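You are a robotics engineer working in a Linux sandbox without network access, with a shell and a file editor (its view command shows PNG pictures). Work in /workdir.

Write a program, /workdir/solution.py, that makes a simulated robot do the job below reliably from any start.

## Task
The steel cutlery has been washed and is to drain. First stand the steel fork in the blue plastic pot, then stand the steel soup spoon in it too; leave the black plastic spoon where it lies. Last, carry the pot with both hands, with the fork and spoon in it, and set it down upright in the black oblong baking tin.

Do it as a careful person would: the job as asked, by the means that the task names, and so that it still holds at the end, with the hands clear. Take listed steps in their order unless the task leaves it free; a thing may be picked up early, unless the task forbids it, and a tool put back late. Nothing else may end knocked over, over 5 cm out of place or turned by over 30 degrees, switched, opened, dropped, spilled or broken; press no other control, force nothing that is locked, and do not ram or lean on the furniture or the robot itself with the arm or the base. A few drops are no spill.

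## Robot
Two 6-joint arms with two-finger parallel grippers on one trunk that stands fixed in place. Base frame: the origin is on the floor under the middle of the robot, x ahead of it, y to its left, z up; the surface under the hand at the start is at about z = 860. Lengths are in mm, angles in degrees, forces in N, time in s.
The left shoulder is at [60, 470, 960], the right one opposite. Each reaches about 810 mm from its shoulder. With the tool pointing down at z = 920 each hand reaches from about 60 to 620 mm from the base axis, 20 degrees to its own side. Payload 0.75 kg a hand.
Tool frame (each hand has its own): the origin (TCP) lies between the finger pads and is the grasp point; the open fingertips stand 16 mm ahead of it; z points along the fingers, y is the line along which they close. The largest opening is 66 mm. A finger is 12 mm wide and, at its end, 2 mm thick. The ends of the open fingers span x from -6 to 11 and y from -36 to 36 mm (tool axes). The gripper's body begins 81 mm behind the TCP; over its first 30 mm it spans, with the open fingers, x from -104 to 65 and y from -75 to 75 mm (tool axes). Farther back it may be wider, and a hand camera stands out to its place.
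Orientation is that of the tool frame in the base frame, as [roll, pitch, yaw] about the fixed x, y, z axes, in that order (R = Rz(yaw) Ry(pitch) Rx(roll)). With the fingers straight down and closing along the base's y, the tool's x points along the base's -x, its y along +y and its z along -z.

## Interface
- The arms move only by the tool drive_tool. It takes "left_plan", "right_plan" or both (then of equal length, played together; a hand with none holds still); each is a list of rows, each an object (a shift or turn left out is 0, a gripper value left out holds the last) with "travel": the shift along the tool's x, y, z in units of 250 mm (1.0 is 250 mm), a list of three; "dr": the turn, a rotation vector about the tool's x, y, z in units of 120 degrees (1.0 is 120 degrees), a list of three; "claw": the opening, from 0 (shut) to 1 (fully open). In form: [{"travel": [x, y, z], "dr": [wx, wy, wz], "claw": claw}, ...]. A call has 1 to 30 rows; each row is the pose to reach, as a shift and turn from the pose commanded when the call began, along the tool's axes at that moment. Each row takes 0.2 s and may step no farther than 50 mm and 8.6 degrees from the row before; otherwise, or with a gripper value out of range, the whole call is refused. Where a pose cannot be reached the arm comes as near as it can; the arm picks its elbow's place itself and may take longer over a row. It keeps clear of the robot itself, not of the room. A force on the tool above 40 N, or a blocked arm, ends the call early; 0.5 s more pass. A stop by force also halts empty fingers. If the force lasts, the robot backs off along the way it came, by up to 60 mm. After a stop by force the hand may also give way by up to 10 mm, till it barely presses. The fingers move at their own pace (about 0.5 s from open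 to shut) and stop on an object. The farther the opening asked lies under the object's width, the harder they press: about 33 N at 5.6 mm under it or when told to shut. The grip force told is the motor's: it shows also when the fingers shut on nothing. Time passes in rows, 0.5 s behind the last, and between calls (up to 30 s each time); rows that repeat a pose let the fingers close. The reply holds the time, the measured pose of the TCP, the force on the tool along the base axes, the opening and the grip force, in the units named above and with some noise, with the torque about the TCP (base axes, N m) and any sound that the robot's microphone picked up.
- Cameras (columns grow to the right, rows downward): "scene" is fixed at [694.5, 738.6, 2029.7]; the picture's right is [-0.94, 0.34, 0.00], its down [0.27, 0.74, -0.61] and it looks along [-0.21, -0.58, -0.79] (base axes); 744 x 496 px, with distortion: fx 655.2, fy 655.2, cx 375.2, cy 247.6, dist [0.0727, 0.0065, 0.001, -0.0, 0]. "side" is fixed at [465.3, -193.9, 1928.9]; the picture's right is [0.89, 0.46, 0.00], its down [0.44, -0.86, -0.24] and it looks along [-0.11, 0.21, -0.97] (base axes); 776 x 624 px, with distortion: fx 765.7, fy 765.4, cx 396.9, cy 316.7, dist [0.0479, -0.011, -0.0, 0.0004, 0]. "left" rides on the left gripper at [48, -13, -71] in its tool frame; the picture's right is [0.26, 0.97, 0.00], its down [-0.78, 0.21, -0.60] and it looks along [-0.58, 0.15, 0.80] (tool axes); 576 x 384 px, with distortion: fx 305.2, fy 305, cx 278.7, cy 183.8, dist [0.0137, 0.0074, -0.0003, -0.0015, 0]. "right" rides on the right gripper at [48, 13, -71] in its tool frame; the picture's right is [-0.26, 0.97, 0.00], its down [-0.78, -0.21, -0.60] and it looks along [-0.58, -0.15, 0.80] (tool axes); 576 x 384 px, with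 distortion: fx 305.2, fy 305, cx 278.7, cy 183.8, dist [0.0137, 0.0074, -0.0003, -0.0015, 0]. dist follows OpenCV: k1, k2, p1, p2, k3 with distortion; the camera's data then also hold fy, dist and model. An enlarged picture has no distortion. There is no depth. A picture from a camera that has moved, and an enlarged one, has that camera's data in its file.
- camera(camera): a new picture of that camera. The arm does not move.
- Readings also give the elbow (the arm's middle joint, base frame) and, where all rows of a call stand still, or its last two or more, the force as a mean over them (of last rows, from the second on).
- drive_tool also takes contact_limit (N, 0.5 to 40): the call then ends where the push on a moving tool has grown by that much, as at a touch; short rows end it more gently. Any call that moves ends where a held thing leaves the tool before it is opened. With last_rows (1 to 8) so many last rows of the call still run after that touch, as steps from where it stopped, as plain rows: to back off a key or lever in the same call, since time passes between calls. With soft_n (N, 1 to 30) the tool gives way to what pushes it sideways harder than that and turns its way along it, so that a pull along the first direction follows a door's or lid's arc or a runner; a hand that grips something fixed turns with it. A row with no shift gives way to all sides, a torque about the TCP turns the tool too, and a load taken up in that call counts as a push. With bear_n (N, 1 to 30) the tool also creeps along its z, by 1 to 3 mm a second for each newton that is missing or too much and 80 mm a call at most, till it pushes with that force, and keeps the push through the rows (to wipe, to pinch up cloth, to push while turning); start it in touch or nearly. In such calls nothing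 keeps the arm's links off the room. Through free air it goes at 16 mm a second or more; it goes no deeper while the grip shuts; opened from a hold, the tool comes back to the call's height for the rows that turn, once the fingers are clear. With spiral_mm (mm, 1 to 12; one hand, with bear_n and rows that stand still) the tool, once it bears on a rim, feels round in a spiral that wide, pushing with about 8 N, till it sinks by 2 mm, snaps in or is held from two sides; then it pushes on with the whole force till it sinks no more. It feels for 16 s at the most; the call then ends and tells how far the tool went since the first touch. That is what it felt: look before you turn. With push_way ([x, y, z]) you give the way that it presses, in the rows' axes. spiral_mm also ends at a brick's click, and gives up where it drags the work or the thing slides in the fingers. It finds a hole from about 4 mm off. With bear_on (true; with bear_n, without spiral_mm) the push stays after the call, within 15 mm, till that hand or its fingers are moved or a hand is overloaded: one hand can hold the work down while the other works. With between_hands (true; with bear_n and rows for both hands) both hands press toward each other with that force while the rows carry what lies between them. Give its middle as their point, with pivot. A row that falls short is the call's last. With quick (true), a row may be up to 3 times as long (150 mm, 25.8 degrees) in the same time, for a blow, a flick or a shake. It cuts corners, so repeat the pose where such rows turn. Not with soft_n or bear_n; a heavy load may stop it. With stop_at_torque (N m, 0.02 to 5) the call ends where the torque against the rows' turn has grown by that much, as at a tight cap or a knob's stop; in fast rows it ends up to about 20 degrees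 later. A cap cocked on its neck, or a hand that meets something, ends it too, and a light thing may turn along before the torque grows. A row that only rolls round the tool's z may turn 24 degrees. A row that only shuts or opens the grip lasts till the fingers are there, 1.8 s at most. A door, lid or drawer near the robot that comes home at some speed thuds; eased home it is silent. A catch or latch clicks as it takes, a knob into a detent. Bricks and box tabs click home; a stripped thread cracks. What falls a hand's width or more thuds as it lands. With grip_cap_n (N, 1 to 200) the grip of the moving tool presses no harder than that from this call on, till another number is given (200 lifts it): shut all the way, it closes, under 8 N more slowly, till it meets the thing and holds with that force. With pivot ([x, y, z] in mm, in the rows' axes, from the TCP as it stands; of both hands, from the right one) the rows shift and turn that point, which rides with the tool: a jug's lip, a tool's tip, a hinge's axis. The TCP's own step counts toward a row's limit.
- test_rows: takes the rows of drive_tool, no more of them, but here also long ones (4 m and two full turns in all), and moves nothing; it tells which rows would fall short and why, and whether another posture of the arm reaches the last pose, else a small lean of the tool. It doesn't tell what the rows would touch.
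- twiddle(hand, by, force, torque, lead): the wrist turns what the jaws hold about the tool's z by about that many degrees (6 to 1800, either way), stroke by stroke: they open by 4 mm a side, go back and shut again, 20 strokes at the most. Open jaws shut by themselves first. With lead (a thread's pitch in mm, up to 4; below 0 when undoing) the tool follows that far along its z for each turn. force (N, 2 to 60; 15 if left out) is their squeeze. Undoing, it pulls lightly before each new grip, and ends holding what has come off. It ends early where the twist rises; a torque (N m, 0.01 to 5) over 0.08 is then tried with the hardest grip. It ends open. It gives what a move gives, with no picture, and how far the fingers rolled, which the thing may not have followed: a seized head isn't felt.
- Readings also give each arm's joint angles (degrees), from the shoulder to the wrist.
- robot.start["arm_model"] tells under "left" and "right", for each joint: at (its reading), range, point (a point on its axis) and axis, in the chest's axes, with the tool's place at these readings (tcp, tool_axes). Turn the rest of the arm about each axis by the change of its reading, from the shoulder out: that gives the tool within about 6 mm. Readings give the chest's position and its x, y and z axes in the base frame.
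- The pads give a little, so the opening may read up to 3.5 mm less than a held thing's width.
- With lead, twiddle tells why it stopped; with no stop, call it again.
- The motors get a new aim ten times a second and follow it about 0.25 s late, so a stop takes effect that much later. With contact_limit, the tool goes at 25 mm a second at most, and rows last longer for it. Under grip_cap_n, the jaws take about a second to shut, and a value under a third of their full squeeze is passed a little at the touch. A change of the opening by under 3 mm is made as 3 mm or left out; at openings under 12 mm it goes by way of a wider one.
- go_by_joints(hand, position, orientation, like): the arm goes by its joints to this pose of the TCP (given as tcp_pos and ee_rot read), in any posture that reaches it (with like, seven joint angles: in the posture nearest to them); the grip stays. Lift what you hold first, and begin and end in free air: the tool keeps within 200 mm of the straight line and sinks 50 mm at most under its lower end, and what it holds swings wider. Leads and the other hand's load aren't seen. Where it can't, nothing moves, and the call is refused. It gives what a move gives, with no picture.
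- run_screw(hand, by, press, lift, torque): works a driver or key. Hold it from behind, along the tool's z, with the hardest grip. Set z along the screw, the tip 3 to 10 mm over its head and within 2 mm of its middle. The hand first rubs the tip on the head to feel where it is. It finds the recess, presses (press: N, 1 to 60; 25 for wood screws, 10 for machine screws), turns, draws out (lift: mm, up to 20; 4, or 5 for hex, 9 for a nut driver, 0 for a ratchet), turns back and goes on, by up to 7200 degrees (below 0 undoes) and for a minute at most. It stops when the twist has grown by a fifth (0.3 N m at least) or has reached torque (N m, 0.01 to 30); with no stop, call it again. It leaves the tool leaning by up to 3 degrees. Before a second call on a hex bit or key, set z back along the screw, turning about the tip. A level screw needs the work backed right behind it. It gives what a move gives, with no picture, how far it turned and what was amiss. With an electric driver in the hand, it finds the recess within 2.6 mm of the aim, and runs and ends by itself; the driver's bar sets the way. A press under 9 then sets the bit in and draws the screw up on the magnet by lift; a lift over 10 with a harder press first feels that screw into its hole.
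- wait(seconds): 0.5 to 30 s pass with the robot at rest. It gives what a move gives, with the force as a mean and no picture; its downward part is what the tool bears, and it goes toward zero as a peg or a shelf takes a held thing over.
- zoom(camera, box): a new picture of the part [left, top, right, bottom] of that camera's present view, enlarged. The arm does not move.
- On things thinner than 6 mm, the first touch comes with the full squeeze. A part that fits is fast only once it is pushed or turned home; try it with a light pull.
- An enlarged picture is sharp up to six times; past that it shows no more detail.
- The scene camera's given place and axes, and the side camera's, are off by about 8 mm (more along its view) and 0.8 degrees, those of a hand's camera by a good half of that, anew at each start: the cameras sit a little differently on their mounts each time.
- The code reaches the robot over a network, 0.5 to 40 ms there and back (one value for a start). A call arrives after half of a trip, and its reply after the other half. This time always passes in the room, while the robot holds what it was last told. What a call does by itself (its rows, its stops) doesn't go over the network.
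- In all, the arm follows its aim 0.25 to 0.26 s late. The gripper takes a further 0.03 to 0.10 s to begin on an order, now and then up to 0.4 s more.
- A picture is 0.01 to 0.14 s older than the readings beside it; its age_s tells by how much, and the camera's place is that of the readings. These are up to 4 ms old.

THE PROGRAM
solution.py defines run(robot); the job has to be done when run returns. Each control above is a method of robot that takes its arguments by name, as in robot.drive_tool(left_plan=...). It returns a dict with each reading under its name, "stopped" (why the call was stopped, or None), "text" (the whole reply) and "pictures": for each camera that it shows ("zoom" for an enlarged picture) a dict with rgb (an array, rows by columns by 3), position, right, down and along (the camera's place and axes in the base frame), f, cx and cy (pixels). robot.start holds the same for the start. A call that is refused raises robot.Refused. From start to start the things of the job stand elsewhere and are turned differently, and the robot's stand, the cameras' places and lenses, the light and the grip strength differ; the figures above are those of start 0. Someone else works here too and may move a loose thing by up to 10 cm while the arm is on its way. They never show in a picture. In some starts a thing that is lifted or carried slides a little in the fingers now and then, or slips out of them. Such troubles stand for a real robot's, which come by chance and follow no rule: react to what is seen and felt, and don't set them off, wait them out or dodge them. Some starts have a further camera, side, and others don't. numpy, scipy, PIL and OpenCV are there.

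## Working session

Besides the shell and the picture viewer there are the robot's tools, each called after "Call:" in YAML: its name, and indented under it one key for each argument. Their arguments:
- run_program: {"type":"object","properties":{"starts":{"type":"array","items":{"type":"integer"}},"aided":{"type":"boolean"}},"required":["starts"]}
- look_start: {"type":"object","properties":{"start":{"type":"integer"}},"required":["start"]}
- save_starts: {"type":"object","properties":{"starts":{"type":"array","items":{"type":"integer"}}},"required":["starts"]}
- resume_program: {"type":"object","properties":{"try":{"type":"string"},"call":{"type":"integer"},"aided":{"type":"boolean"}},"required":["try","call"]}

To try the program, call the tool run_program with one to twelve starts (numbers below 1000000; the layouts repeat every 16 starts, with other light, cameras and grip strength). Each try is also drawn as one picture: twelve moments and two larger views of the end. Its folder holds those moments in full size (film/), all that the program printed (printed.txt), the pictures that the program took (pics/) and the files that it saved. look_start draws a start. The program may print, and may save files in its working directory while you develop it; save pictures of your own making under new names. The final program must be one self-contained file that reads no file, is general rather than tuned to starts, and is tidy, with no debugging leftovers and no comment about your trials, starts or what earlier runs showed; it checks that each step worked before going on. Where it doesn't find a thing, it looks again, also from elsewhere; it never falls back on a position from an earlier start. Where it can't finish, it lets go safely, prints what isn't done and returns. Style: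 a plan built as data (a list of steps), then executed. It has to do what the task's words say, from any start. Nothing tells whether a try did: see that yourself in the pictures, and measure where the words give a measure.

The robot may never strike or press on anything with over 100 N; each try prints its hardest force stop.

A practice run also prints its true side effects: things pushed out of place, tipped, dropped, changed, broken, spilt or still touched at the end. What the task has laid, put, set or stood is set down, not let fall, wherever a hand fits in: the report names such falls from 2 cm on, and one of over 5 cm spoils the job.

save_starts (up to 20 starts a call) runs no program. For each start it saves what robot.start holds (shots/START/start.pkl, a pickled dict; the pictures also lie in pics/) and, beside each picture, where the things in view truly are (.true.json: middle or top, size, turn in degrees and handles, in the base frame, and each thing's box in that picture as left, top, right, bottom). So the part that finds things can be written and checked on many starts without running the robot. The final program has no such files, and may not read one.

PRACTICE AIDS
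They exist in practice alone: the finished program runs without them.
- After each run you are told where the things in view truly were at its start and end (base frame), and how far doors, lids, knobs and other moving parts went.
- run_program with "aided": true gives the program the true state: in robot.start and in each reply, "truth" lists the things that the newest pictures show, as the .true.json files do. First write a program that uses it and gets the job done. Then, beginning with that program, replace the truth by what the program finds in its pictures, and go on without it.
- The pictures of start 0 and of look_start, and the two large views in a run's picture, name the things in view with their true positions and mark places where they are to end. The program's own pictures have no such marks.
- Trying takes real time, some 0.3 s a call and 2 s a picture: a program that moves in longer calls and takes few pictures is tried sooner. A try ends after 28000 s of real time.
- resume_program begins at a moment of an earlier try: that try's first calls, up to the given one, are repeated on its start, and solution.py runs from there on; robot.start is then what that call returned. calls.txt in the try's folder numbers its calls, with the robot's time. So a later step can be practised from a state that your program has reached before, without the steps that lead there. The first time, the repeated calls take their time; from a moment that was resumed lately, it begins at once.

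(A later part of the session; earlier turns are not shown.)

```bash
cd /workdir && sed -n 1,470p src/d_job.py
```

```text
# ---------------------------------------------------------------- looking round

PARK = (120.0, 330.0, 1075.0)                  # the left hand's place; the right one's mirrors it
WAIT = (310.0, 340.0, 1130.0)                  # with a piece of cutlery in it
LOOKOUTS = ((190.0, 200.0, 0.0), (190.0, 30.0, 0.0), (340.0, 120.0, 0.0), (200.0, 300.0, 35.0))   # x, y, heading
LOOKOUT_Z = 1150.0
CLEAR_Z = 1060.0


class Job:
    """What the robot knows of the state of its work."""

    def __init__(self, robot):
        self.rig = Rig(robot)
        self.room = Room()
        self.held = None           # the piece of cutlery in a hand
        self.carry = None          # the pot between both hands
        self.hindered = None       # a place on the counter that the pot keeps the hands or the cameras from
        self.squeeze = SQUEEZE
        self.pot_let_go = False    # over the tin
        self.pot_in_tin = False    # as seen afterwards
        self.vain_grasps = []      # those tried since a piece was last picked up
        self.vain_headings = []    # those tried toward the pot since a hand last got to it

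    def free_arms(self):
        return [arm for arm in self.rig.arms.values() if not self.carry and not self.load_of(arm)]

    def load_of(self, arm):
        return [self.held.points()] if self.held and self.held.arm is arm else []

    def rivals_of(self, kind):
        """The other pieces that may still lie on the counter."""
        return [other for other in OUTLINES if other != kind and other not in self.room.standing]


def mirrored_pose(arm, x, y, z, heading, pitch=0.0):
    return Pose(np.array([x, -arm.side * y, z]), pointing(-arm.side * heading, pitch))


def park(job, arm):
    """Take a hand out of the fixed cameras' way; with a load, it stays over the counter."""
    goal = mirrored_pose(arm, *(WAIT if job.load_of(arm) else PARK), -67.0)
    if norm(arm.forward(arm.aim).at - goal.at) > 15.0:
        job.rig.rise(arm, goal.at[2] - 15.0)
        job.rig.travel(arm, goal, job.room, job.load_of(arm))
        job.rig.anchor(arm)


def viewpoints(job):
    """Views of the counter, one after another: the fixed cameras', then the free hands' from high up."""
    rig = job.rig
    rig.wide = {camera: rig.look(camera) for camera in rig.fixed_cameras}
    yield from rig.wide.items()
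    for arm in job.free_arms():
        for x, y, heading in LOOKOUTS:
            rig.travel(arm, mirrored_pose(arm, x, y, LOOKOUT_Z, heading, 10.0), job.room, claw=1.0)
            yield arm.hand, rig.look(arm.hand)
        park(job, arm)


def sight(job, camera, view, kinds):
    """Where one view shows the pot, the tin and these pieces of cutlery."""
    pot = find_pot(view, 0.75 if camera in HANDS else 0.55)
    hidden = [pot.place(POT_BODY)] if pot else []
    seen = {"pot": pot, "tin": find_tin(view.without(hidden, 2))}
    for kind in kinds:
        for guess in piece_places(view.without(hidden, 2), kind, PIECE_AREA):
            surround = guess.place(box_points((-35, 225), (-40, 40), (0, 0), pitch=300))
            close = (camera in job.rig.wide and job.rig.look_closely(camera, surround)) or view
            piece = recognise(close.without(hidden, 4), kind, guess, job.rivals_of(kind))
            if piece:
                seen[kind] = grounded(view, piece, PIECE_TOP)
                break
    return {name: pose for name, pose in seen.items() if pose}


def survey(job, needed, sought=(), glanced=()):
    """Look from one viewpoint after another till the things needed and sought are found; those glanced for
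    are only looked for meanwhile.  What is seen of the pot and the tin goes into job.room."""
    for arm in job.rig.arms.values():
        park(job, arm)
    found = {}
    for camera, view in viewpoints(job):
        kinds = [kind for kind in (*needed, *sought, *glanced) if kind in OUTLINES and kind not in found]
        seen = sight(job, camera, view, kinds)
        shift = found["pot"].at - seen["pot"].at if "pot" in found and "pot" in seen else np.zeros(3)
        found = {name: pose.shifted(shift) for name, pose in seen.items()} | found
        job.room.pot, job.room.tin = found.get("pot", job.room.pot), found.get("tin", job.room.tin)
        if all(name in found for name in (*needed, *sought)):
            break
    for arm in job.rig.arms.values():
        park(job, arm)
    missing = [name for name in needed if name not in found]
    if missing:
        raise Setback("cannot find the " + " or the ".join(missing))
    return found


def check_pot_has_stayed(job):
    """Raise a Setback if a fixed camera shows blue near the pot where the survey had none."""
    for camera, before in job.rig.wide.items():
        near = before.silhouette(job.room.pot.place(POT_BODY * [3.6, 3.6, 1.0])) > 0
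        known = cv2.dilate(is_blue(before.rgb).astype(np.uint8), np.ones((9, 9), np.uint8)) > 0
        fresh = is_blue(job.rig.look(camera).rgb) & near & ~known
        if fresh.sum() > 0.08 * before.silhouette(job.room.pot.place(POT_BODY)).sum():
            raise Setback("the pot has been moved")


def penalty(value, wanted, scale):
    """A cost that grows quickly as a value falls short of what is wanted."""
    return (np.maximum(wanted - value, 0.0) / scale) ** 2


def cramp(arm, poses):
    """A cost for coming near the joints' limits; infinite beyond them."""
    leeway = arm.leeway(poses)
    return penalty(leeway, 12.0, 7.0) if leeway > 3.0 else np.inf


def overreach(stretch):
    """A cost for a long reach, where the joints' friction reads as a large force."""
    return np.where(stretch < 590.0, penalty(520.0, stretch, 26.0), np.inf)


def strain(arm, poses):
    return cramp(arm, poses) + overreach(max(arm.stretch(pose) for pose in poses))


def cheapest(options):
    """Of pairs of a cost and a choice, the one that costs least; the choice is None if none can be done."""
    cost, choice = min(options, key=lambda option: option[0], default=(np.inf, None))
    return cost, choice if np.isfinite(cost) else None


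def swept(poses, points):
    """Where points on the tool pass on the straight ways from pose to pose."""
    return np.vstack([begin.toward(end, share).place(points) for begin, end in zip(poses, poses[1:])
                      for share in (0.25, 0.5, 0.75, 1.0)])


# ---------------------------------------------------------------- picking up the cutlery

PICK_GAP = 36.0
TOUCH_GAP = 27.0
HANDLE_GAPS = (2.0, 19.0)                      # what the opening reads with a handle between the fingers
PINCHES = (28, 35, 42, 49, 56, 80, 100, 118)   # from the end of the handle; the pot's depth allows up to 60
DETOUR = 16.0                                  # the cost of laying a piece down elsewhere first
FINGER_END = np.array([3.1, 0.0, FINGERTIP])


@dataclass
class Grasp:
    """A pinch across a lying handle, with the piece's head in the hand camera's view."""
    arm: Arm
    along: float         # from the end of the handle
    pitch: float
    skew: float = 0.0    # for where the wrist cannot turn all the way; the pads then turn the piece
    slant: float = 1.0   # 1 to come from behind the handle, which shows its end better; 0 to come straight down

    def in_hand(self, piece, height=0.0):
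        return replace(self, skew=0.0).tool(piece, height).inverse().then(piece)

    def tool(self, piece, height=0.0, back=0.0):
        axes = pointing(piece.heading + self.skew, self.pitch)
        corner = 5.3 * abs(np.sin(np.radians(self.pitch)))
        end = piece.place([self.along, 0, 0]) - level(piece.heading) * back + UP * (height + corner - PIECE_TOP)
        return Pose(end - axes @ FINGER_END, axes)

    def lookout(self, piece, height, pitch, slant):
        """A pose from which the whole piece is seen, swung toward the shoulder where the arm is too short."""
        back = slant * (30.0 + height * (0.3 + np.tan(np.radians(pitch))))
        tool = replace(self, pitch=pitch).tool(piece, height, back)
        point = piece.place([self.along, 0, 0])
        hinge = level(heading_of(self.arm.shoulder - point) + 90.0)
        poses = [Pose(point, turn(*hinge * angle)).then(tool.shifted(-point)) for angle in range(0, 31, 5)]
        return next((pose for pose in poses if self.arm.stretch(pose) < 530.0), poses[-1])

    def approach(self, piece):
        """The poses of the three looks on the way down, and that of the pinch."""
        return [self.lookout(piece, 150.0, 0.0, 1.0), self.lookout(piece, 45.0, min(self.pitch, 10.0), self.slant),
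                self.tool(piece, 18.0), self.tool(piece)]

    def arc(self, piece):
        """Poses that come down round a piece's tip to just over the pinch, drawing the tip along a little."""
        radius, angles = PIECE_LENGTH - self.along, np.radians(range(75, -1, -15))
        arc = [self.tool(piece, 20.0 + radius * np.sin(angle), 1.2 * radius * (np.cos(angle) - 1)) for angle in angles]
        return [arc[0].shifted(70.0 * UP), *arc]


@dataclass
class Held:
    kind: str
    arm: Arm
    in_hand: Pose
    swung: bool = False  # so far that its place in the fingers is not known

    @property
    def pinch(self):
        return self.in_hand.inverse().place(FINGER_END) * [1, 0, 0]

    def moved(self, swing, slide=0.0):
        """Its place in the hand, square between the pads, if its head sinks by this angle and it slides on so far."""
        x, _, z = self.in_hand.axes[:, 0]
        axes = about("y", np.degrees(np.arctan2(-z, x)) + swing)
        return Pose(self.in_hand.place(self.pinch) * [1, 0, 1] + axes @ ([slide, 0, 0] - self.pinch), axes)

    def points(self):
        points = box_points((0, PIECE_LENGTH), (-15, 15), (0, 0), pitch=20)
        return np.vstack([self.moved(swing).place(points) for swing in ((0, 35, 70, 105) if self.swung else (0,))])


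def choose_grasp(arms, piece, room, vain, clutter=np.zeros((0, 2))):
    """The grasp that keeps best clear of other things and is unlike vain ones.  Unless there is none such,
    it lets the hand go on into the pot.  None if there is no room for any."""
    options, hand, margin = [], hand_points(PICK_GAP), min(6.0 + 4.0 * len(vain), 22.0)
    for arm, along, pitch, skew, slant in product(arms, PINCHES, range(-30, 41, 10), (0, -11, 11), (1, 0)):
        grasp = Grasp(arm, along, pitch, skew, slant)
        beside = outside(np.abs(clutter[:, 0] - along) - 7.0, np.abs(clutter[:, 1]) - PICK_GAP / 2 - 5.0)
        cost = abs(along - 42) / 20 + abs(pitch - 10) / 15 + penalty(pitch, 0, 8) + abs(skew) / 4 + (1 - slant) / 2
        cost += sum((other.arm is arm) * 15 / (15 + abs(other.pitch - pitch)) for other in vain)
        options.append((cost + penalty(beside.min(initial=99.0), 7.0, 7.0) + DETOUR * (along > 60), grasp))
    least, best = np.inf, None
    for cost, grasp in sorted(options, key=lambda option: option[0]):
        if cost >= least:
            break
        poses = grasp.approach(piece)
        cost += strain(grasp.arm, poses)
        if cost < least:
            clearance = room.clearance(swept(poses, hand)).min()
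            cost += penalty(clearance, 24.0, 7.5) if clearance > margin else np.inf
        if cost < least and grasp.along <= 60:
            holds = (replace(grasp, pitch=grasp.pitch + error).in_hand(piece) for error in (-6.0, 6.0))
            cost += np.mean([min(choose_stance(grasp.arm, hold, room)[0], DETOUR) for hold in holds])
        least, best = cheapest([(least, best), (cost, grasp)])
    return best


def lying(piece, along):
    """A fitted piece laid level about the place where it is to be gripped."""
    return Pose(piece.place([along, 0, 0]), turn(0, 0, piece.heading)).then(Pose(np.array([-along, 0.0, 0.0])))


def upright_about(pot, height):
    """A fitted pot stood upright about the point of its axis at this height."""
    return Pose(pot.place([0, 0, height]) - UP * height)


def is_about_at(piece, expected):
    return norm(middle_of(piece) - middle_of(expected)) < 60.0 and abs(wrapped(piece.heading - expected.heading)) < 15.0


def hindrance(job, place, complaint):
    """The Setback of not getting at a place; if the pot stands near it, the pot is to be set aside."""
    if norm((place - job.room.pot.at)[:2]) < 200.0:
        job.hindered = place
    return Setback(complaint)


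def look_from_above(job, kind, grasp, expected):
    """A piece, the room and the clutter round its handle, as a hand's own camera shows them from high above.
    Each new try looks from another height, so that a glare on the counter lies elsewhere."""
    higher = 20.0 * ((len(job.vain_grasps) - 1) % 3)
    job.rig.travel(grasp.arm, grasp.approach(expected)[0].shifted(higher * UP), job.room, claw=1.0)
    view = job.rig.look(grasp.arm.hand)
    pot = pot_near(view, job.room.pot)
    view = view.without([pot.place(POT_BODY)] if pot else [], 3)
    places = piece_places(view, kind, area_round(middle_of(expected), 170.0))
    pieces = (recognise(view, kind, guess, job.rivals_of(kind), lead=0.0) for guess in places)
    piece = next((piece for piece in pieces if piece and is_about_at(piece, expected)), None)
    if not piece:
        raise Setback(f"the {kind} is not where it was seen")
    piece = lying(piece, grasp.along)
    room = job.room.moved(piece.then(expected.inverse()))
    if pot:
        room.pot = Pose(np.append(upright_about(pot, POT_HEIGHT).at[:2], room.pot.at[2]))
    return piece, room, clutter_beside(view, piece)


def home_in(job, kind):
    """Bring a hand just over a piece's handle, looking again at each height."""
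    rig, vain = job.rig, list(job.vain_grasps)
    piece = survey(job, ("pot",), sought=[kind]).get(kind)
    if not piece:
        raise hindrance(job, job.room.pot.at, f"cannot find the {kind}")
    handle = piece.place([45.0, 0.0, 0.0])
    grasp = choose_grasp(rig.arms.values(), piece, job.room, vain)
    if grasp:
        job.vain_grasps.append(grasp)
        piece, room, clutter = look_from_above(job, kind, grasp, piece)
        grasp = choose_grasp([grasp.arm], piece, room, vain, clutter)
    if not grasp:
        raise hindrance(job, handle, "no hand can get at the handle")
    arm = grasp.arm
    for stage, spread in ((1, (15, 15, 8, 2, 3, 5)), (2, (2, 8, 2, 2, 3, 3))):
        check_pot_has_stayed(job)
        rig.settle({arm: grasp.approach(piece)[stage]}, claw=PICK_GAP / FULL_GAP)
        view = rig.look(arm.hand)
        fits = [fit_piece(view, kind, piece.then(Pose(np.array([x, y, 0.0]))), spread)
                for x, y in product((0.0, -spread[0], spread[0]), (0.0, -10.0, 10.0))]
        piece = best_of(fits, seen=0.4, support=0.68)
        if not piece:
            raise Setback(f"the {kind} is no longer under the hand")
        piece = lying(piece, grasp.along)
    return grasp, piece


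def pick_up(job, kind):
    rig = job.rig
    grasp, piece = home_in(job, kind)
    arm = grasp.arm
    missing = arm.forward(arm.aim).at - arm.pose.at
    rig.move({arm: grasp.tool(piece, 8.0).shifted(missing)}, step=5.0, claw=TOUCH_GAP / FULL_GAP)
    if rig.lower_to_touch([arm], 30.0):
        rig.hover(arm, 0.6)
        job.held = Held(kind, arm, grasp.in_hand(piece))
    else:                                              # the handle juts out over the counter's edge
        rig.settle({arm: grasp.tool(piece, -6.0)}, step=5.0, within=1.0)
        job.held = Held(kind, arm, grasp.in_hand(piece, -3.5))
    rig.grip([arm], 0.0)
    check_grip(job)
    job.vain_grasps.clear()
    rig.move({arm: arm.forward(arm.aim).shifted(70.0 * UP)}, step=12.0)
    check_grip(job)


def check_grip(job):
    """Raise a Setback if the fingers have shut on nothing.  A piece lost over the pot may stand in it."""
    held, arm = job.held, job.held.arm
    if arm.gap > HANDLE_GAPS[1]:
        job.rig.grip([arm], 0.0)
    if arm.gap < HANDLE_GAPS[0]:
        job.held = None
        head = arm.pose.then(held.in_hand).place([PIECE_LENGTH, 0, 0])
        if norm((head - job.room.pot.at)[:2]) < 2.0 * POT_RADIUS and arm.pose.at[2] > COUNTER_Z + POT_HEIGHT:
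            job.rig.rise(arm, LOOKOUT_Z, step=12.0)
            note_standing(job, held.kind, heading_of(arm.pose.axes[:, 2]), doubtful=True)
        raise Setback(f"the {held.kind} is not in the hand")


def choose_rest(job):
    """The way down to the barest place on the counter that the hand with the piece reaches with ease."""
    held = job.held
    places = [on_counter(x, y, heading, PIECE_TOP).shifted(-level(heading) * PIECE_LENGTH / 2)
              for x, y, heading in product(range(280, 491, 30), range(-300, 301, 30), range(-120, 121, 20))]
    lines = [place.place(box_points((0, PIECE_LENGTH + 15.0), (0, 0), (0, 0), pitch=8)) for place in places]
    costs = penalty(Overhead(job.rig.wide["scene"], WORK_AREA, 0.0, 2.0).room_at(lines).min(1), 60.0, 11.0)
    grasp, body = Grasp(held.arm, held.pinch[0], 40.0), np.vstack([hand_points(PICK_GAP), held.points()])
    least, best = np.inf, None
    for cost, place in sorted(zip(costs, places), key=lambda option: option[0]):
        if cost >= least:
            break
        poses = grasp.arc(place)
        cost += strain(held.arm, poses)
        if cost < least:
            cost += penalty(job.room.clearance(np.vstack([pose.place(body) for pose in poses])).min(), 50.0, 12.0)
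        least, best = cheapest([(least, best), (cost, poses)])
    if not best:
        raise Setback(f"there is no place for the {held.kind}")
    return best


def lay_down(job):
    """Lay the piece that is held on the counter.  Coming down in an arc folds it back if it has swung."""
    rig, held, arm = job.rig, job.held, job.held.arm
    survey(job, ("pot",))
    check_grip(job)
    above, *arc = choose_rest(job)
    rig.travel(arm, above, job.room, [held.points()])
    for pose in arc:
        rig.move({arm: pose}, step=12.0, hold=0)
    rig.lower_to_touch([arm], 45.0)
    rig.grip([arm], PICK_GAP / FULL_GAP)
    job.held = None


# ---------------------------------------------------------------- standing the cutlery in the pot

FRONT_X = 280.0                                # a piece is held beyond this, so as to be over the counter
SEATS = ((16.0, 0.0), (20.0, -24.0))           # for the first and second piece: the best lean, and its tip's place


@dataclass
class Stance:
    """How a piece is put into the pot: head first, leaning toward a heading, away from the hand."""
    heading: float
    lean: float
    seat: float          # of its tip on the pot's floor, toward the heading

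    def poses(self, in_hand, pot):
        """Tool poses with the piece's tip over the pot's mouth, within it, and on its floor."""
        axes = turn(0, 0, self.heading + 180.0) @ turn(0, 90.0 - self.lean, 0)
        places = ((-2.0, POT_HEIGHT + 22.0), (0.25 * self.seat - 2.0, POT_HEIGHT - 25.0), (self.seat, POT_FLOOR))
        tips = [pot.at + level(self.heading) * ahead + UP * height for ahead, height in places]
        return [Pose(tip - axes[:, 0] * PIECE_LENGTH, axes).then(in_hand.inverse()) for tip in tips]


def choose_stance(arm, in_hand, room, vain=()):
    """The best stance and its cost.  The handles are to lean one way, clear of the hands."""
    wished, (lean, seat) = next(iter(room.standing.values()), 0.0), SEATS[len(room.standing)]
    options, points = [], hand_points(PICK_GAP)
    for heading, more in product(range(-90, 91, 15), (0, -6, 5)):
        stance = Stance(heading, lean + more, seat)
        poses = stance.poses(in_hand, room.pot)
        cost = abs(wrapped(heading - wished)) / 25 + abs(more) / 3 + vain.count(heading) + strain(arm, poses)
        if np.isfinite(cost):
            hand = poses[-1].place(points)
            clearance = min(replace(room, standing={}).clearance(hand).min(), hand[:, 2].min() - COUNTER_Z)
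            options.append((cost + penalty(clearance, 16.0, 5.0) if clearance > 4.0 else np.inf, stance))
    return cheapest(options)


def find_load(view, held):
    """The held piece's place in the hand; None if it has swung too far from the last known one to be sure of."""
    known = held.arm.pose.then(held.in_hand)
    fits = [fit_outline(view, held.arm.pose.then(held.moved(swing, slide)), piece_border(held.kind), any_edge,
                        (6, 0.5, 1, 2, 4, 0.8), (4, 2.5, 1.5), held.pinch)
            for swing, slide in product(range(-7, 43, 7), (0, -10, 10))]
    fit = max((fit for fit in fits if fit.good(0.18, 0.58)), default=None,
              key=lambda fit: fit.support + 0.15 * fit.contrast - norm(middle_of(fit.pose) - middle_of(known)) / 220)
    if fit and known.inverse().then(fit.pose).tilt < 19.0:
        return held.arm.pose.inverse().then(fit.pose)
    return None


def look_at_load(job):
    """A view from the hand that holds a piece, from which the piece's place in the fingers is renewed."""
    held, arm = job.held, job.held.arm
    check_grip(job)
    view = job.rig.look(arm.hand)
    in_hand = find_load(view, held)
    if not in_hand:
        held.swung = True
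        raise Setback(f"the {held.kind} has swung in the fingers")
    held.in_hand = in_hand
    return view.without([arm.pose.then(held.in_hand).place(part) for part in PIECE_PARTS[held.kind]], 4)


def pot_lookout(job, view, mouth, heading):
    """A pose near the one over the pot's mouth from which the camera sees the pot past the fingers."""
    arm = job.held.arm
    body = np.vstack([job.held.points(), hand_points(arm.gap)])
    marks = job.room.pot.place(np.vstack([ring(POT_RADIUS + 28.0, POT_HEIGHT, 48), POT_BODY[::4]]))
    options = []
    for dip, back, aside, up in product(range(0, 76, 15), range(0, 151, 50), range(-120, 121, 30), (25, 60)):
        shift = level(heading + 90.0) * aside - level(heading) * back + UP * up
        pose = Pose(mouth.at + shift, mouth.axes @ turn(0, -dip, 0))
        seen = sample(view.clear, view.project(arm.pose.then(pose.inverse()).place(marks))[None]).mean()
        if seen > 0.25:
            cost = norm(shift) / 800 + dip / 400 + strain(arm, [pose, pose.toward(mouth, 0.5), mouth]) / 20
            cost += penalty(middle_of(pose.then(job.held.in_hand))[0], FRONT_X, 90.0)
            options.append((cost - min(seen, 0.7), pose))
    for cost, pose in sorted(options, key=lambda option: option[0]):
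        clearances = (job.room.clearance(points).min() for points in
                      (pose.place(body), swept([pose, pose.toward(mouth, 0.7)], body)))
        if np.isfinite(cost) and all(gap > least for gap, least in zip(clearances, (25.0, 12.0))):
            return pose
    return mouth.shifted(40.0 * UP - 30.0 * level(heading))


def check_pot_is_at(job, view, pot):
    """Raise a Setback, with the hand drawn up and the pot found anew, unless the view shows the pot there."""
    if pot is None or pot_mismatch(view, pot) > 0.3:
        job.rig.rise(job.held.arm, LOOKOUT_Z + 20.0, step=12.0)
        survey(job, ("pot",))
        raise Setback("the pot is not under the hand")


def note_standing(job, kind, heading, doubtful=False):
```

```bash
cd /workdir && sed -n 470,930p src/d_job.py
```

```text
def note_standing(job, kind, heading, doubtful=False):
    """Count a piece that has left the hand at the pot as standing in it, unless it is seen lying.
    Where there is doubt, or no new handle shows over the rim, it is sought from every viewpoint."""
    job.room.standing[kind], before = heading, job.rig.wide
    found = survey(job, ("pot",), glanced=[kind])
    shows = any(new_over_rim(before[camera], view, job.room.pot) > 220.0 for camera, view in job.rig.wide.items())
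    if kind in found or ((doubtful or not shows) and kind in survey(job, ("pot",), sought=[kind])):
        del job.room.standing[kind]
        raise Setback(f"the {kind} lies beside the pot")


def stand_in_pot(job, kind):
    rig, held, arm = job.rig, job.held, job.held.arm
    rig.grip([arm], 0.0)
    check_grip(job)
    head_z = arm.pose.then(held.in_hand).place([PIECE_LENGTH, 0, 0])[2]
    rig.rise(arm, max(CLEAR_Z, arm.pose.at[2] + COUNTER_Z + POT_HEIGHT + 30.0 - head_z))
    view = None if held.swung else look_at_load(job)
    stance = choose_stance(arm, held.in_hand, job.room, job.vain_headings)[1]
    if held.swung or not stance:
        lay_down(job)
        raise Setback(f"this grip on the {kind} will not do")
    mouth, heading = stance.poses(held.in_hand, job.room.pot)[0], stance.heading
    job.vain_headings.append(heading)
    rig.travel(arm, pot_lookout(job, view, mouth, heading), job.room, [held.points()])
    view = look_at_load(job)
    pot = pot_near(view, job.room.pot)
    check_pot_is_at(job, view, pot)
    pot = upright_about(pot, POT_HEIGHT)
    for stage, step in ((0, 20.0), (1, 10.0)):
        for _ in range(3):
            rig.settle({arm: stance.poses(held.in_hand, pot)[stage]}, step=step, within=4.0)
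            view = look_at_load(job)
            pot = pot_by_rim(view, pot)
            check_pot_is_at(job, view, pot)
            tip = arm.pose.then(held.in_hand).place([PIECE_LENGTH, 0, 0])
            if norm((tip - pot.at)[:2]) < 20.0:
                break
    missing = arm.forward(arm.aim).at - arm.pose.at
    rig.move({arm: stance.poses(held.in_hand, pot)[2].shifted(missing + 12.0 * UP)}, step=10.0)
    check_grip(job)
    rig.lower_to_touch([arm], 42.0)
    check_pot_is_at(job, look_at_load(job), pot)
    rig.grip([arm], PICK_GAP / FULL_GAP)
    job.held, job.room.standing[kind], job.vain_headings = None, heading, []
    rig.move({arm: arm.forward(arm.aim).shifted(45.0 * UP - 40.0 * level(heading))}, step=12.0, claw=1.0)
    rig.move({arm: arm.forward(arm.aim).shifted(70.0 * UP)})
    note_standing(job, kind, heading)


# ---------------------------------------------------------------- carrying the pot

GRIP_HEIGHT = 82.0         # where the wall still tapers, and the hand's camera clears the tin's rim
GRIP_PITCH = 77.0          # nearly level, because steeper fingertips creep up the wall
GRIP_REACH = 33.5          # how far from the pot's axis a hand's open fingertips meet its wall
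SQUEEZE = 9.5              # ample for the pot's weight; much more would make it see-saw between the soft arms
HARDEST_SQUEEZE = 13.5
LIFT = TIN_HEIGHT + 20.0
SLIDE_LIMIT = 12.0
STAND_OFF = 70.0
SPOT_RANGE = np.array([82.0, 54.0])            # how far from the tin's middle the pot may be set down


def cradle(pot, heading, back=0.0):
    """The tool pose in which both open fingertips touch the pot's wall, or stand so far back from it."""
    axes = pointing(heading, GRIP_PITCH)
    return pot.then(Pose(UP * GRIP_HEIGHT - level(heading) * (GRIP_REACH + back) - axes @ FINGER_END, axes))


@dataclass
class Carry:
    """The pot pressed between the fingertips of the two hands."""
    headings: dict       # from where each hand presses, in the pot's axes
    aims: dict           # the tool poses aimed at, in the pot's axes
    stood: dict          # the standing pot as each hand's camera showed it
    tins: dict           # each fixed camera's view of the tin, and where that showed it
    origin: Pose         # where the pot was taken, by the fixed cameras
    pot: Pose            # where it is meant to be, by the fixed cameras
    offset: np.ndarray   # from a place by the fixed cameras to the same place by the arms' readings
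    force: float
    slid: float = 0.0    # how far the pot has slid down between the fingers
    above: float = 0.0   # how far it was last seen above where it is meant to be
    lifted: bool = False

    @property
    def across(self):
        """The way from the left hand to the right one."""
        left, right = self.headings.values()
        return self.pot.axes @ level(heading_of(level(left) - level(right)))

    @property
    def height(self):
        return self.pot.at[2] - COUNTER_Z

    def goals(self):
        return {arm: self.pot.shifted(self.offset).then(aim) for arm, aim in self.aims.items()}

    def misses(self):
        return np.array([arm.pose.at - goal.at for arm, goal in self.goals().items()])

    def trim(self, arm, shift):
        self.aims[arm] = self.aims[arm].shifted(np.clip(shift, -7.0, 7.0) @ self.pot.axes)

    def squeeze(self):
        for arm in self.headings:
            arm.push = -arm.side * self.force * self.across

    def note_slide(self, depth):
        """The pot hangs so much lower between the hands than it did: press harder."""
        self.slid += depth
        self.pot = self.pot.shifted(-depth * UP)
        self.aims = {arm: aim.shifted(depth * UP) for arm, aim in self.aims.items()}
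        self.force = min(self.force + 2.0, HARDEST_SQUEEZE)

    def relax(self, share):
        """Let the aims follow the hands where the pot holds them apart, so that only the squeeze bears on it."""
        left, right = self.misses()
        for arm in self.headings:
            self.trim(arm, share / 2 * arm.side * (right - left) * [1, 1, 0])


def spots_in(tin):
    """Places in the tin with their costs: the nearer to its middle, the better."""
    grid = np.array(list(product(np.linspace(-1, 1, 9), np.linspace(-1, 1, 7))))
    return tin.place(np.pad(grid * SPOT_RANGE, ((0, 0), (0, 1)))) * [1, 1, 0] + UP * COUNTER_Z, norm(grid) ** 2


def spots_aside(job):
    """Places on the counter with their costs: the barer and the farther from the hindered place, the better."""
    places = box_points((290, 430), (-180, 180), (COUNTER_Z, COUNTER_Z), pitch=20)
    rooms = [Overhead(view, WORK_AREA, 0.0, 2.0).room_at([places])[0] for view in job.rig.wide.values()]
    room, distance = np.max(rooms, 0), norm((places - job.hindered)[:, :2])
    costs = penalty(room, 110.0, 18.0) + penalty(distance, 210.0, 35.0) + (places[:, 1] / 150.0) ** 2
    return places, np.where(room > POT_RADIUS + 12.0, costs, np.inf)


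def choose_spot(headings, pot, spots):
    """The cost and pose of the best of these spots that both arms reach with ease.
    The pot may be turned on the way, which lets the farther arm reach straighter."""
    places, own_costs = spots
    begin, options = on_counter(*pot.at[:2], pot.heading), []
    for twist in (-30.0, -15.0, 0.0, 15.0, 30.0):
        costs = own_costs + abs(twist) / 40
        for arm, heading in headings.items():
            tool = cradle(Pose(LIFT * UP), heading + twist)
            costs += overreach(arm.stretch(Pose(tool.at + places, tool.axes)))
        spot = Pose(places[costs.argmin()], turn(0, 0, twist))
        way = [begin.toward(spot, share).shifted(LIFT * UP) for share in np.linspace(0, 1, 6)] + [spot]
        cramps = (cramp(arm, [cradle(pose, heading) for pose in way] + [cradle(spot, heading, 40.0)])
                  for arm, heading in headings.items())
        options.append((costs.min() + sum(cramps), spot))
    return cheapest(options)


def choose_headings(rig, pot, spots, vain):
    """From where each hand is to come at the pot: as nearly opposite as the arms' reach allows."""
    options = []
    for left, right in product(range(-110, -39, 10), range(40, 111, 10)):
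        headings = dict(zip(rig.arms.values(), (left, right)))
        cost = ((180 - right + left) / 36) ** 2 if 130 <= right - left <= 180 else np.inf
        for arm, heading in headings.items():
            back = cradle(pot, heading, STAND_OFF)
            cost += strain(arm, [back.shifted(110.0 * UP), back.shifted(55.0 * UP), back, cradle(pot, heading)])
            cost += vain.count(heading) / 3
        if np.isfinite(cost):
            options.append((cost + choose_spot(headings, pot, spots)[0], headings))
    headings = cheapest(options)[1]
    if not headings:
        raise Setback("the two hands cannot reach both the pot and its goal")
    return headings


def pot_in_cradle(rig, arm, back=0.0, slid=0.0):
    """The pot as a hand's camera shows it at the fingertips, or so far before them; or None.
    A ridge round its wall can pass for its rim, but such a fit leaves out much of the blue."""
    view, expected = rig.look(arm.hand), arm.pose.then(cradle(Pose(np.zeros(3)), 0.0, back).inverse())
    fits = [fit_outline(view, expected.shifted(UP * (z - slid)), body_border(POT_BODY), pot_edge, (5, 5, 8, 8, 8, 0.01),
                        (12, 8, 5, 3, 2, 1.5), (0, 0, GRIP_HEIGHT)) for z in (3.0, -7.0, -17.0)]
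    blues = blueness(view, [fit.pose for fit in fits])
    return best_of(compress(fits, blues >= blues.max() - 0.15 * abs(blues.max())), seen=0.25, support=0.55)


def take_pot(job, _):
    rig = job.rig
    survey(job, ("pot", "tin"))
    spots = spots_in(job.room.tin) if job.hindered is None else spots_aside(job)
    headings = choose_headings(rig, job.room.pot, spots, job.vain_headings)
    job.vain_headings += headings.values()
    pots = dict.fromkeys(headings, job.room.pot)
    for arm, heading in headings.items():
        rig.travel(arm, cradle(pots[arm], heading, STAND_OFF).shifted(110.0 * UP), job.room, claw=1.0)
    for back in (STAND_OFF, 30.0):
        check_pot_has_stayed(job)
        rig.settle({arm: cradle(pots[arm], heading, back) for arm, heading in headings.items()})
        for arm in headings:
            pot = pot_near(rig.look(arm.hand), pots[arm], (-14.0, 14.0))
            if not pot:
                raise Setback(f"the pot is not before the {arm.hand} hand")
            pots[arm] = upright_about(pot, GRIP_HEIGHT)
    rig.settle({arm: cradle(pots[arm], heading, 10.0) for arm, heading in headings.items()}, step=8.0)
    stood = {arm: pot_in_cradle(rig, arm, 10.0) for arm in headings}
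    if not all(stood.values()):
        back_away(rig, headings)
        raise Setback("the pot is not between the hands")
    views = {camera: view.without([job.room.pot.place(POT_BODY)], 4) for camera, view in rig.wide.items()}
    tins = {camera: (view, tin) for camera, view in views.items() if (tin := find_tin(view))}
    origin, middle = on_counter(*job.room.pot.at[:2]), np.mean([pot.at for pot in pots.values()], 0)
    aims = {arm: arm.forward(arm.aim).shifted(level(heading) * 8.0 - middle) for arm, heading in headings.items()}
    job.carry = carry = Carry(headings, aims, stood, tins, origin, origin, middle - origin.at, job.squeeze)
    job.vain_headings.clear()
    rig.move(carry.goals(), step=3.0)
    for _ in range(3):
        carry.relax(0.8)
        press_in_place(job)


def press_in_place(job):
    carry = job.carry
    carry.squeeze()
    for arm, goal in carry.goals().items():
        arm.aim = arm.line(goal, 10.0)[-1]             # not as a move, so that the friction stays taken up
    job.rig.move(carry.goals(), hold=2)


def back_away(rig, arms):
    for arm in arms:
        arm.aim, arm.push = arm.joints, np.zeros(3)
    for back, up in ((16.0, 0.0), (30.0, 20.0)):
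        rig.move({arm: arm.forward(arm.aim).shifted(up * UP - back * level(heading_of(arm.pose.axes[:, 2])))
                  for arm in arms}, step=8.0, hold=0)


def let_go_of_pot(job):
    carry, job.carry = job.carry, None
    job.pot_let_go, job.hindered, job.squeeze = is_within(carry.pot, job.room.tin, 0.0), None, carry.force
    job.room.pot = on_counter(*carry.pot.at[:2])
    job.room.standing = {kind: heading + carry.pot.heading for kind, heading in job.room.standing.items()}
    back_away(job.rig, carry.headings)


def steady_pot(job):
    """Look at the pot from both hands, and trim their aims so that it hangs upright where it is meant to."""
    carry = job.carry
    pots = {arm: pot for arm in carry.headings if (pot := pot_in_cradle(job.rig, arm, slid=carry.slid))}
    if not pots:
        left, right = carry.misses()
        if (left - right) @ carry.across < 7.0:
            return
        let_go_of_pot(job)
        raise Setback("the pot is no longer between the hands")
    carry.relax(0.6)
    tips = [pot.inverse().then(arm.pose).place(FINGER_END) for arm, pot in pots.items()]
    leans = [pot.axes[:, 2] - carry.pot.axes @ carry.stood[arm].axes[:, 2] for arm, pot in pots.items()]
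    moves = [pot.place(UP * GRIP_HEIGHT) - carry.stood[arm].place(UP * GRIP_HEIGHT) for arm, pot in pots.items()]
    slide = np.mean(tips, 0)[2] - GRIP_HEIGHT - carry.slid
    if slide > 6.0:
        carry.note_slide(slide)
        press_in_place(job)
    miss = carry.origin.at + np.mean(moves, 0) - carry.pot.at
    lean, carry.above = np.mean(leans, 0) @ carry.across, miss[2]
    for arm in carry.headings:
        carry.trim(arm, 0.45 * arm.side * GRIP_REACH * lean * UP - 0.5 * miss)


def shift_pot(job, pose, step):
    """One short move with the pot, and a look.  A stop ends the squeeze, so that is taken up again at once."""
    carry = job.carry
    carry.pot = pose
    carry.squeeze()
    try:
        job.rig.move(carry.goals(), step=step, hold=0)
    except Setback:
        carry.pot = pose.shifted(carry.misses().mean(0))
        carry.relax(1.0)
        press_in_place(job)
        raise
    finally:
        steady_pot(job)


def move_pot(job, goal, stride, heedful=False):
    """Carry the pot straight to a pose.  If heedful, stop should it slide; if it has slid far and is still
    clear of the tin's wall, set it down there to take it anew."""
    carry, begin = job.carry, job.carry.pot
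    count = int(max(norm(goal.at - begin.at) / stride, abs(goal.heading - begin.heading) / 6.0)) + 1
    for share in np.linspace(0, 1, count + 1)[1:]:
        slid = carry.slid
        shift_pot(job, begin.toward(goal, share), stride / 4)
        if heedful and carry.slid > slid:
            clear = Room(tin=job.room.tin).clearance(raised(carry.pot, 0.0).place(POT_BODY)).min() > 12.0
            if clear and carry.slid > SLIDE_LIMIT:
                set_pot_down(job)
            raise Setback("it has slid between the fingers")


def raised(pot, height):
    return on_counter(*pot.at[:2], pot.heading, height)


def check_tin_has_stayed(job):
    """Raise a Setback, with its new place noted, if a fixed camera shows the tin elsewhere past the arms.
    It has stayed if what is not hidden of its outline fits as well as the same part did before."""
    carry = job.carry
    for camera, (earlier, before) in carry.tins.items():
        view = job.rig.look(camera).without([carry.pot.place(POT_BODY)], 6)
        then, now = (fit_tin(each, before, (8, 4, 3)) for each in (earlier.masked_like(view), view))
        if now.good(0.25, max(then.support - 0.12, 0.45)) and norm(now.pose.at - then.pose.at) < 8.0:
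            return
        tin = find_tin(view)
        if tin:
            twist = wrapped(2 * (tin.heading - before.heading)) / 2
            if norm(tin.at - before.at) < 12.0 and abs(twist) < 6.0:
                return
            job.room.tin = Pose(job.room.tin.at + tin.at - before.at, turn(0, 0, job.room.tin.heading + twist))
            carry.tins = {camera: (view, tin)}
            raise Setback("the tin has been moved")


def set_pot_down(job):
    """Lower the pot till it is seen not to follow any more, and let go."""
    carry = job.carry
    if carry.height > 20.0:
        move_pot(job, raised(carry.pot, 20.0), 12.0)
    while carry.height > -12.0:
        shift_pot(job, raised(carry.pot, carry.height - 4.0), 2.0)
        if carry.height < 8.0 and carry.above > 5.0:
            break
    let_go_of_pot(job)


def put_pot_back(job):
    move_pot(job, raised(job.carry.pot, LIFT), 12.0)
    move_pot(job, raised(job.carry.origin, LIFT), 28.0)
    set_pot_down(job)


def take_up_friction(job):
    """Raise each hand's aim till the hand begins to follow, so that neither runs ahead and tips the pot."""
    carry = job.carry
    late = {arm: arm.pose.at[2] + 1.5 for arm in carry.headings}
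    for _ in range(8):
        late = {arm: height for arm, height in late.items() if arm.pose.at[2] < height}
        if not late:
            break
        for arm in late:
            carry.trim(arm, 2.5 * UP)
        carry.squeeze()
        job.rig.move(carry.goals(), hold=0)


def lift_pot(job, _):
    carry = job.carry
    if carry.height < 1.0:
        take_up_friction(job)
    while carry.height < LIFT - 1.0:
        move_pot(job, raised(carry.pot, min(1.3 * carry.height + 7.0, LIFT)), 18.0, heedful=True)
    carry.lifted = True


def set_pot_aside(job, _):
    carry = job.carry
    spot = choose_spot(carry.headings, carry.pot, spots_aside(job))[1]
    lift_pot(job, _)
    move_pot(job, raised(spot or carry.origin, LIFT), 28.0, heedful=True)
    set_pot_down(job)
    job.vain_grasps.clear()


def is_within(pot, tin, margin):
    return bool(np.all(np.abs(tin.inverse().place(pot.at)[:2]) < TIN_HALF - margin))


def carry_pot(job, _):
    """Carry the pot over the tin, unless it has got there before a setback, and lower it."""
    carry = job.carry
    if not is_within(carry.pot, job.room.tin, 58.0):
        spot = choose_spot(carry.headings, carry.pot, spots_in(job.room.tin))[1]
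        if not spot:
            put_pot_back(job)
            raise Setback("the tin is out of reach with this hold on the pot")
        if carry.height < LIFT - 5.0:
            move_pot(job, raised(carry.pot, LIFT), 14.0, heedful=True)
        move_pot(job, raised(spot, LIFT), 28.0, heedful=True)
    for height in (TIN_HEIGHT + 5.0, 20.0):
        check_tin_has_stayed(job)
        if carry.height > height + 1.0:
            move_pot(job, raised(carry.pot, height), 12.0)
    check_tin_has_stayed(job)
    set_pot_down(job)


def look_over(job, _):
    found = survey(job, ("pot", "tin"), glanced=OUTLINES)
    job.room.standing = {kind: heading for kind, heading in job.room.standing.items() if kind not in found}
    job.pot_in_tin = job.pot_let_go = is_within(found["pot"], found["tin"], 30.0)
    if not job.pot_in_tin:
        raise Setback("it stands elsewhere")


# ---------------------------------------------------------------- the plan

def is_taken_up(job, kind):
    return kind in job.room.standing or bool(job.held and job.held.kind == kind)


@dataclass(frozen=True)
class Step:
    says: str
    act: Callable
    thing: str
    done: Callable
    tries: int = 14


PLAN = [
    Step("take the pot, which is in the way", take_pot, "pot", lambda job, _: job.hindered is None or job.carry, 8),
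    Step("set the pot aside", set_pot_aside, "pot", lambda job, _: job.hindered is None, tries=6),
    Step("pick up the fork", pick_up, "fork", is_taken_up),
    Step("stand the fork in the pot", stand_in_pot, "fork", lambda job, kind: kind in job.room.standing),
    Step("pick up the spoon", pick_up, "spoon", is_taken_up),
    Step("stand the spoon in the pot", stand_in_pot, "spoon", lambda job, kind: kind in job.room.standing),
    Step("take the pot in both hands", take_pot, "pot", lambda job, _: job.pot_let_go or job.carry),
    Step("lift the pot", lift_pot, "pot", lambda job, _: job.pot_let_go or (job.carry and job.carry.lifted)),
    Step("set the pot down in the tin", carry_pot, "pot", lambda job, _: job.pot_let_go),
    Step("see the pot stand in the tin", look_over, "pot", lambda job, _: job.pot_in_tin, tries=6),
]


def steps_left(job):
    return [step for step in PLAN if not step.done(job, step.thing)]


def attempt(job, says, act, *arguments):
    """A refusal, or a picture that nothing can be fitted to, is a setback like any other."""
    try:
        act(job, *arguments)
    except (Setback, job.rig.robot.Refused, ValueError, cv2.error) as setback:
        print(f"Could not {says}: {setback}.")
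        job.rig.fixed_cameras.reverse()


def run(robot):
    """Always go on with the first step whose result does not hold, so that what was lost is done again."""
    job, tries = Job(robot), Counter()
    while steps_left(job):
        step = steps_left(job)[0]
        tries[step] += 1
        if tries[step] > step.tries:
            break
        attempt(job, step.says, step.act, step.thing)
    undone = "; ".join(step.says for step in steps_left(job))
    if job.held:
        attempt(job, f"lay the {job.held.kind} down", lay_down)
    for says, act in (("put the pot back", put_pot_back), ("set the pot down", set_pot_down)):
        if job.carry:
            attempt(job, says, act)
    for arm in job.free_arms():
        attempt(job, f"take the {arm.hand} hand away", park, arm)
    print(f"Not done: {undone}." if undone else "The pot stands in the tin with the fork and the spoon in it.")
```

```bash
cd /workdir && ./build.sh && cat tmp/lib.py tmp/v141.py tr.sh src/z_dev.py && ls runs | tail -20
```

```text
1941 solution.py
import sys,pickle,json,time,glob,os
os.chdir('/workdir')
exec(''.join(open(f'src/{n}.py').read() for n in ('a_head','b_vision','c_arm','d_job')))
np.set_printoptions(precision=1,suppress=True,linewidth=190)
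def load(run):
    d=f'runs/{run}'; start,log=pickle.load(open(d+'/log.pkl','rb'))
    files=sorted(glob.glob(d+'/pics/*.png'),key=lambda f:int(os.path.basename(f).split('_')[0]))
    rd=lambda f: cv2.imread(f)[...,::-1].copy()
    for c,p in start['pictures'].items(): p['rgb']=rd(f'{d}/pics/000_{c}.png')
    files=[f for f in files if not os.path.basename(f).startswith('000_')]
    i=0
    for n,k,r in log:
        if isinstance(r,dict) and r.get('pictures'):
            for c,p in r['pictures'].items():
                assert files[i].endswith(c+'.png'),(files[i],c); p['rgb']=rd(files[i]); p['file']=files[i]; i+=1
    return start,[None]+log
class FR:
    class Refused(Exception): pass
    def __init__(s,start): s.start=start
def view_at(start,log,n,rig=None):
    """the view of call n as the program had it"""
    rig=rig or Rig(FR(start)); v=None
    for name,k,r in log[1:n+1]:
        if not isinstance(r,dict): continue
        if 'left_tcp_pos' in r:
            for a in rig.arms.values(): a.read(r)
        if name=='camera' and k['camera'] in HANDS and (len(rig.mount_errors[k['camera']])<5 or r is log[n][2]): v=rig.hand_view(rig.arms[k['camera']],r['pictures'][k['camera']])
    name,k,r=log[n]
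    if not(name=='camera' and k['camera'] in HANDS): v=View(list(r['pictures'].values())[0])
    return v,rig
def truth_at(start,log,n):
    t={}
    for r in [start]+[x[2] for x in log[1:n+1]]:
        if isinstance(r,dict):
            for th in r.get('truth') or []: t[th['name']]=th
    return t
def draw(v,items=(),mask=True,scale=1):
    im=v.rgb[...,::-1].astype(np.uint8).copy()
    if mask:
        cs,_=cv2.findContours((v.clear<.5).astype(np.uint8),cv2.RETR_LIST,cv2.CHAIN_APPROX_NONE); cv2.drawContours(im,cs,-1,(255,0,255),1)
    im=cv2.resize(im,None,fx=scale,fy=scale)
    for pts,col in items:
        for p in v.project(pts): cv2.circle(im,(int((p[0]+.5)*scale),int((p[1]+.5)*scale)),1,col,-1)
    return im
def sheet(ims,cols,out,w=576):
    ims=[cv2.resize(i,(w,int(i.shape[0]*w/i.shape[1]))) for i in ims]; h=max(i.shape[0] for i in ims)
    ims=[np.pad(i,((0,h-i.shape[0]),(0,0),(0,0))) for i in ims]
    while len(ims)%cols: ims.append(np.zeros_like(ims[0]))
    cv2.imwrite(out,np.vstack([np.hstack(ims[i:i+cols]) for i in range(0,len(ims),cols)]))
exec(open('/workdir/tmp/lib.py').read())
start,log=load('054_start141'); ims=[]
for n in (18,28,80):
    v,rig=view_at(start,log,n)
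    p=pot_near(v,on_counter(360,50)); v=v.without([p.place(POT_BODY)],3)
    exp=on_counter(205,137,9,5)
    g=piece_places(v,'fork',area_round(middle_of(exp),170.))
    its=[]
    for guess in g[:2]:
      for name in ('fork','spoon'):
        fits=[fit_piece(v,name,pose.then(Pose(np.array([x,0.,0.])))) for pose,x in product((guess,reversed_piece(guess)),(0.,-10.,10.))]
        f=max(fits,key=lambda f:f.support); h,e=(f.part(f.points[:,0]<l) for l in (NECK,3.))
        print(n,name,guess.at,guess.heading,'->',f.pose.at,round(f.pose.heading),*(f"{x.seen:.2f}/{x.support:.2f}" for x in (f,h,e)),is_steel(v,f.pose))
        if name=='fork' and not its: its=[(f.pose.place(f.points[f.edges>0]),(0,255,0)),(f.pose.place(f.points[f.edges==0]),(0,0,255))]
    ims.append(draw(v,its,scale=1))
start,log=load('054_start139')
v,rig=view_at(start,log,231); v=v.without([b for a in rig.arms.values() for b in a.bodies()],6)
print(log[231][1]); c=log[231][1]['camera']
b=find_tin(View(start['pictures'][c])); t=find_tin(v.without([on_counter(597,64,0,55).place(POT_BODY)],6)); print(b.at,b.heading,t.at,t.heading)
ims.append(draw(v,[(b.place(TIN_BODY),(0,255,0)),(t.place(TIN_BODY),(0,0,255))]))
sheet(ims,2,'tmp/a.png',640)
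#!/bin/bash
# tr.sh run from to : the trace between two call numbers
python3 - "$@" <<'P'
import sys,re
run,a,b=sys.argv[1],int(sys.argv[2]),int(sys.argv[3]); skip=sys.argv[4] if len(sys.argv)>4 else 'lower_to_touch|hover'; n=0
for l in open(f'/workdir/runs/{run}/trace.txt'):
    m=re.search(r'\[(\d+)\] ',l[:22])
    if m: n=int(m.group(1))
    if a<=n<=b and not re.search(skip,l): print(re.sub(r' dR=\[.*?\]','',re.sub(r' +',' ',l.rstrip()))[:190])
P


# ================================================================ DEV ONLY
import pickle as _pickle, traceback as _tb, sys as _sys
np.set_printoptions(precision=1, suppress=True, linewidth=200)
_real_run = run
_N = [0]
_LOG = open('trace.txt', 'w')
_print = print
def print(*a, **k):
    k.pop('file', None); _print(*a, file=_LOG, flush=True, **k)
    t = ' '.join(str(x) for x in a)
    if t.startswith(('Could not', 'Not done', 'The pot stands', 'STOP', 'SOUND', 'RESULT', 'Traceback')): _print(f'[{_N[0]}]', t[:1500] if t.startswith('Trace') else t[:230])
def _fmt(v):
    if isinstance(v, Pose): return f"<{v.at} h{v.heading:.0f} t{v.tilt:.1f}>"
    if isinstance(v, Fit): return f"Fit({_fmt(v.pose)} seen {v.seen:.2f} sup {v.support:.2f})"
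    if isinstance(v, Grasp): return f"Grasp({v.arm.hand} s{v.along} a{v.pitch})"
    if isinstance(v, Arm): return v.hand
    if isinstance(v, dict): return '{' + ', '.join(f"{_fmt(k)}: {_fmt(x)}" for k, x in v.items()) + '}'
    if isinstance(v, (tuple, list)): return '(' + ', '.join(_fmt(x) for x in v) + ')'
    if isinstance(v, float): return f"{v:.2f}"
    return str(v)[:60]
def _trace(name):
    f = globals()[name]
    def g(*a, **k):
        if name == 'best_of': a = (list(a[0]),) + a[1:]
        r = f(*a, **k)
        extra = ''
        if name == 'best_of':
            extra = _sys._getframe(1).f_code.co_name + ' ' + ' '.join(f"{x.seen:.2f}/{x.support:.2f}" for x in a[0])
        print(f"   [{_N[0]}] {name} {extra} {[x for x in a if isinstance(x, str)]} -> {_fmt(r)}")
        return r
    globals()[name] = g
for _n in ('best_of', 'recognise', 'survey', 'choose_grasp', 'choose_headings', 'pot_mismatch', 'pot_lookout', 'pot_by_rim', 'find_pot', 'new_over_rim'): _trace(_n)
_send = Rig.send
def _send2(self, rows, *a):
    try: _send(self, rows, *a)
    finally:
        f = _sys._getframe(2)
        names = []
        while f and f.f_code.co_name != 'attempt': names.append(f.f_code.co_name); f = f.f_back
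        for arm in rows[0]:
            r = self.robot.last; aim = arm.forward(arm.aim)
            print(f"[{_N[0]}] t={r['time']} {'<'.join(names[:3])} {arm.hand[0]} n={len(rows)} p={arm.pose.at} d={arm.pose.at - aim.at} dR={turn_of(arm.pose.axes @ aim.axes.T)} F={r[arm.hand + '_contact_force']} gap={arm.gap} g={r[arm.hand + '_gripper_force']}" + (' ' + str(r.get('sound')) if r.get('sound') else ''))
Rig.send = _send2
_steady = steady_pot
def steady_pot(job):
    c = job.carry; before = {a: p.at.copy() for a, p in c.aims.items()}
    _steady(job)
    print(f"   [{_N[0]}] steady meant={c.pot.at} h{c.pot.heading:.0f} force {c.above:.1f} slid {c.slid:.1f} trims", [(p.at - before[a]) @ c.pot.axes.T for a, p in c.aims.items()])
_attempt = attempt
def attempt(job, says, act, *a):
    print('==', says); _attempt(job, says, act, *a)
class _Proxy:
    def __init__(s, robot): s.r = robot; s.start = robot.start; s.Refused = robot.Refused; s.log = []; s.last = robot.start; s.truth = {}
    def __getattr__(s, name):
        def call(**k):
            _N[0] += 1
            try: r = getattr(s.r, name)(**k)
            except s.Refused as e:
                s.log.append((name, k, str(e))); raise
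            s.log.append((name, k, r)); s.last = r
            if r.get('stopped'): print('STOP', r['text'][:400].replace('\n', ' | '))
            if 'heard' in r['text'] or 'sound' in r['text']: print('SOUND', [l for l in r['text'].split('\n') if 'heard' in l or 'sound' in l])
            if name in ('camera', 'zoom'):
                for t in r.get('truth') or []:
                    if t['name'] not in ('fork', 'soup spoon', 'salad spoon', 'cutlery pot', 'pie tin'): continue
                    v = (t.get('centre'), t.get('yaw'), t.get('tilt'))
                    if s.truth.get(t['name']) != v:
                        s.truth[t['name']] = v; print(f"      TRUTH [{_N[0]}] {t['name']} {v} {t.get('foot_top_z')}")
            return r
        return call
def run(robot):
    p = _Proxy(robot)
    try: _real_run(p)
    except Exception: print(_tb.format_exc())
    if getattr(robot, 'replay', False) is not True:
        import io
        def slim(r):
            if not isinstance(r, dict) or not r.get('pictures'): return r
            return {**r, 'pictures': {c: {**q, 'rgb': cv2.imencode('.png', np.asarray(q['rgb']))[1] if False else None} for c, q in r['pictures'].items()}}
        _pickle.dump((slim(p.start), [(n, k, slim(r)) for n, k, r in p.log]), open('log.pkl', 'wb'))
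054_start144
054_start145
055_start146
055_start147
055_start148
055_start149
055_start150
055_start151
055_start152
055_start153
055_start154
055_start155
055_start156
055_start157
056_start13
056_start14
056_start2
056_start4
056_start5
056_start6
```

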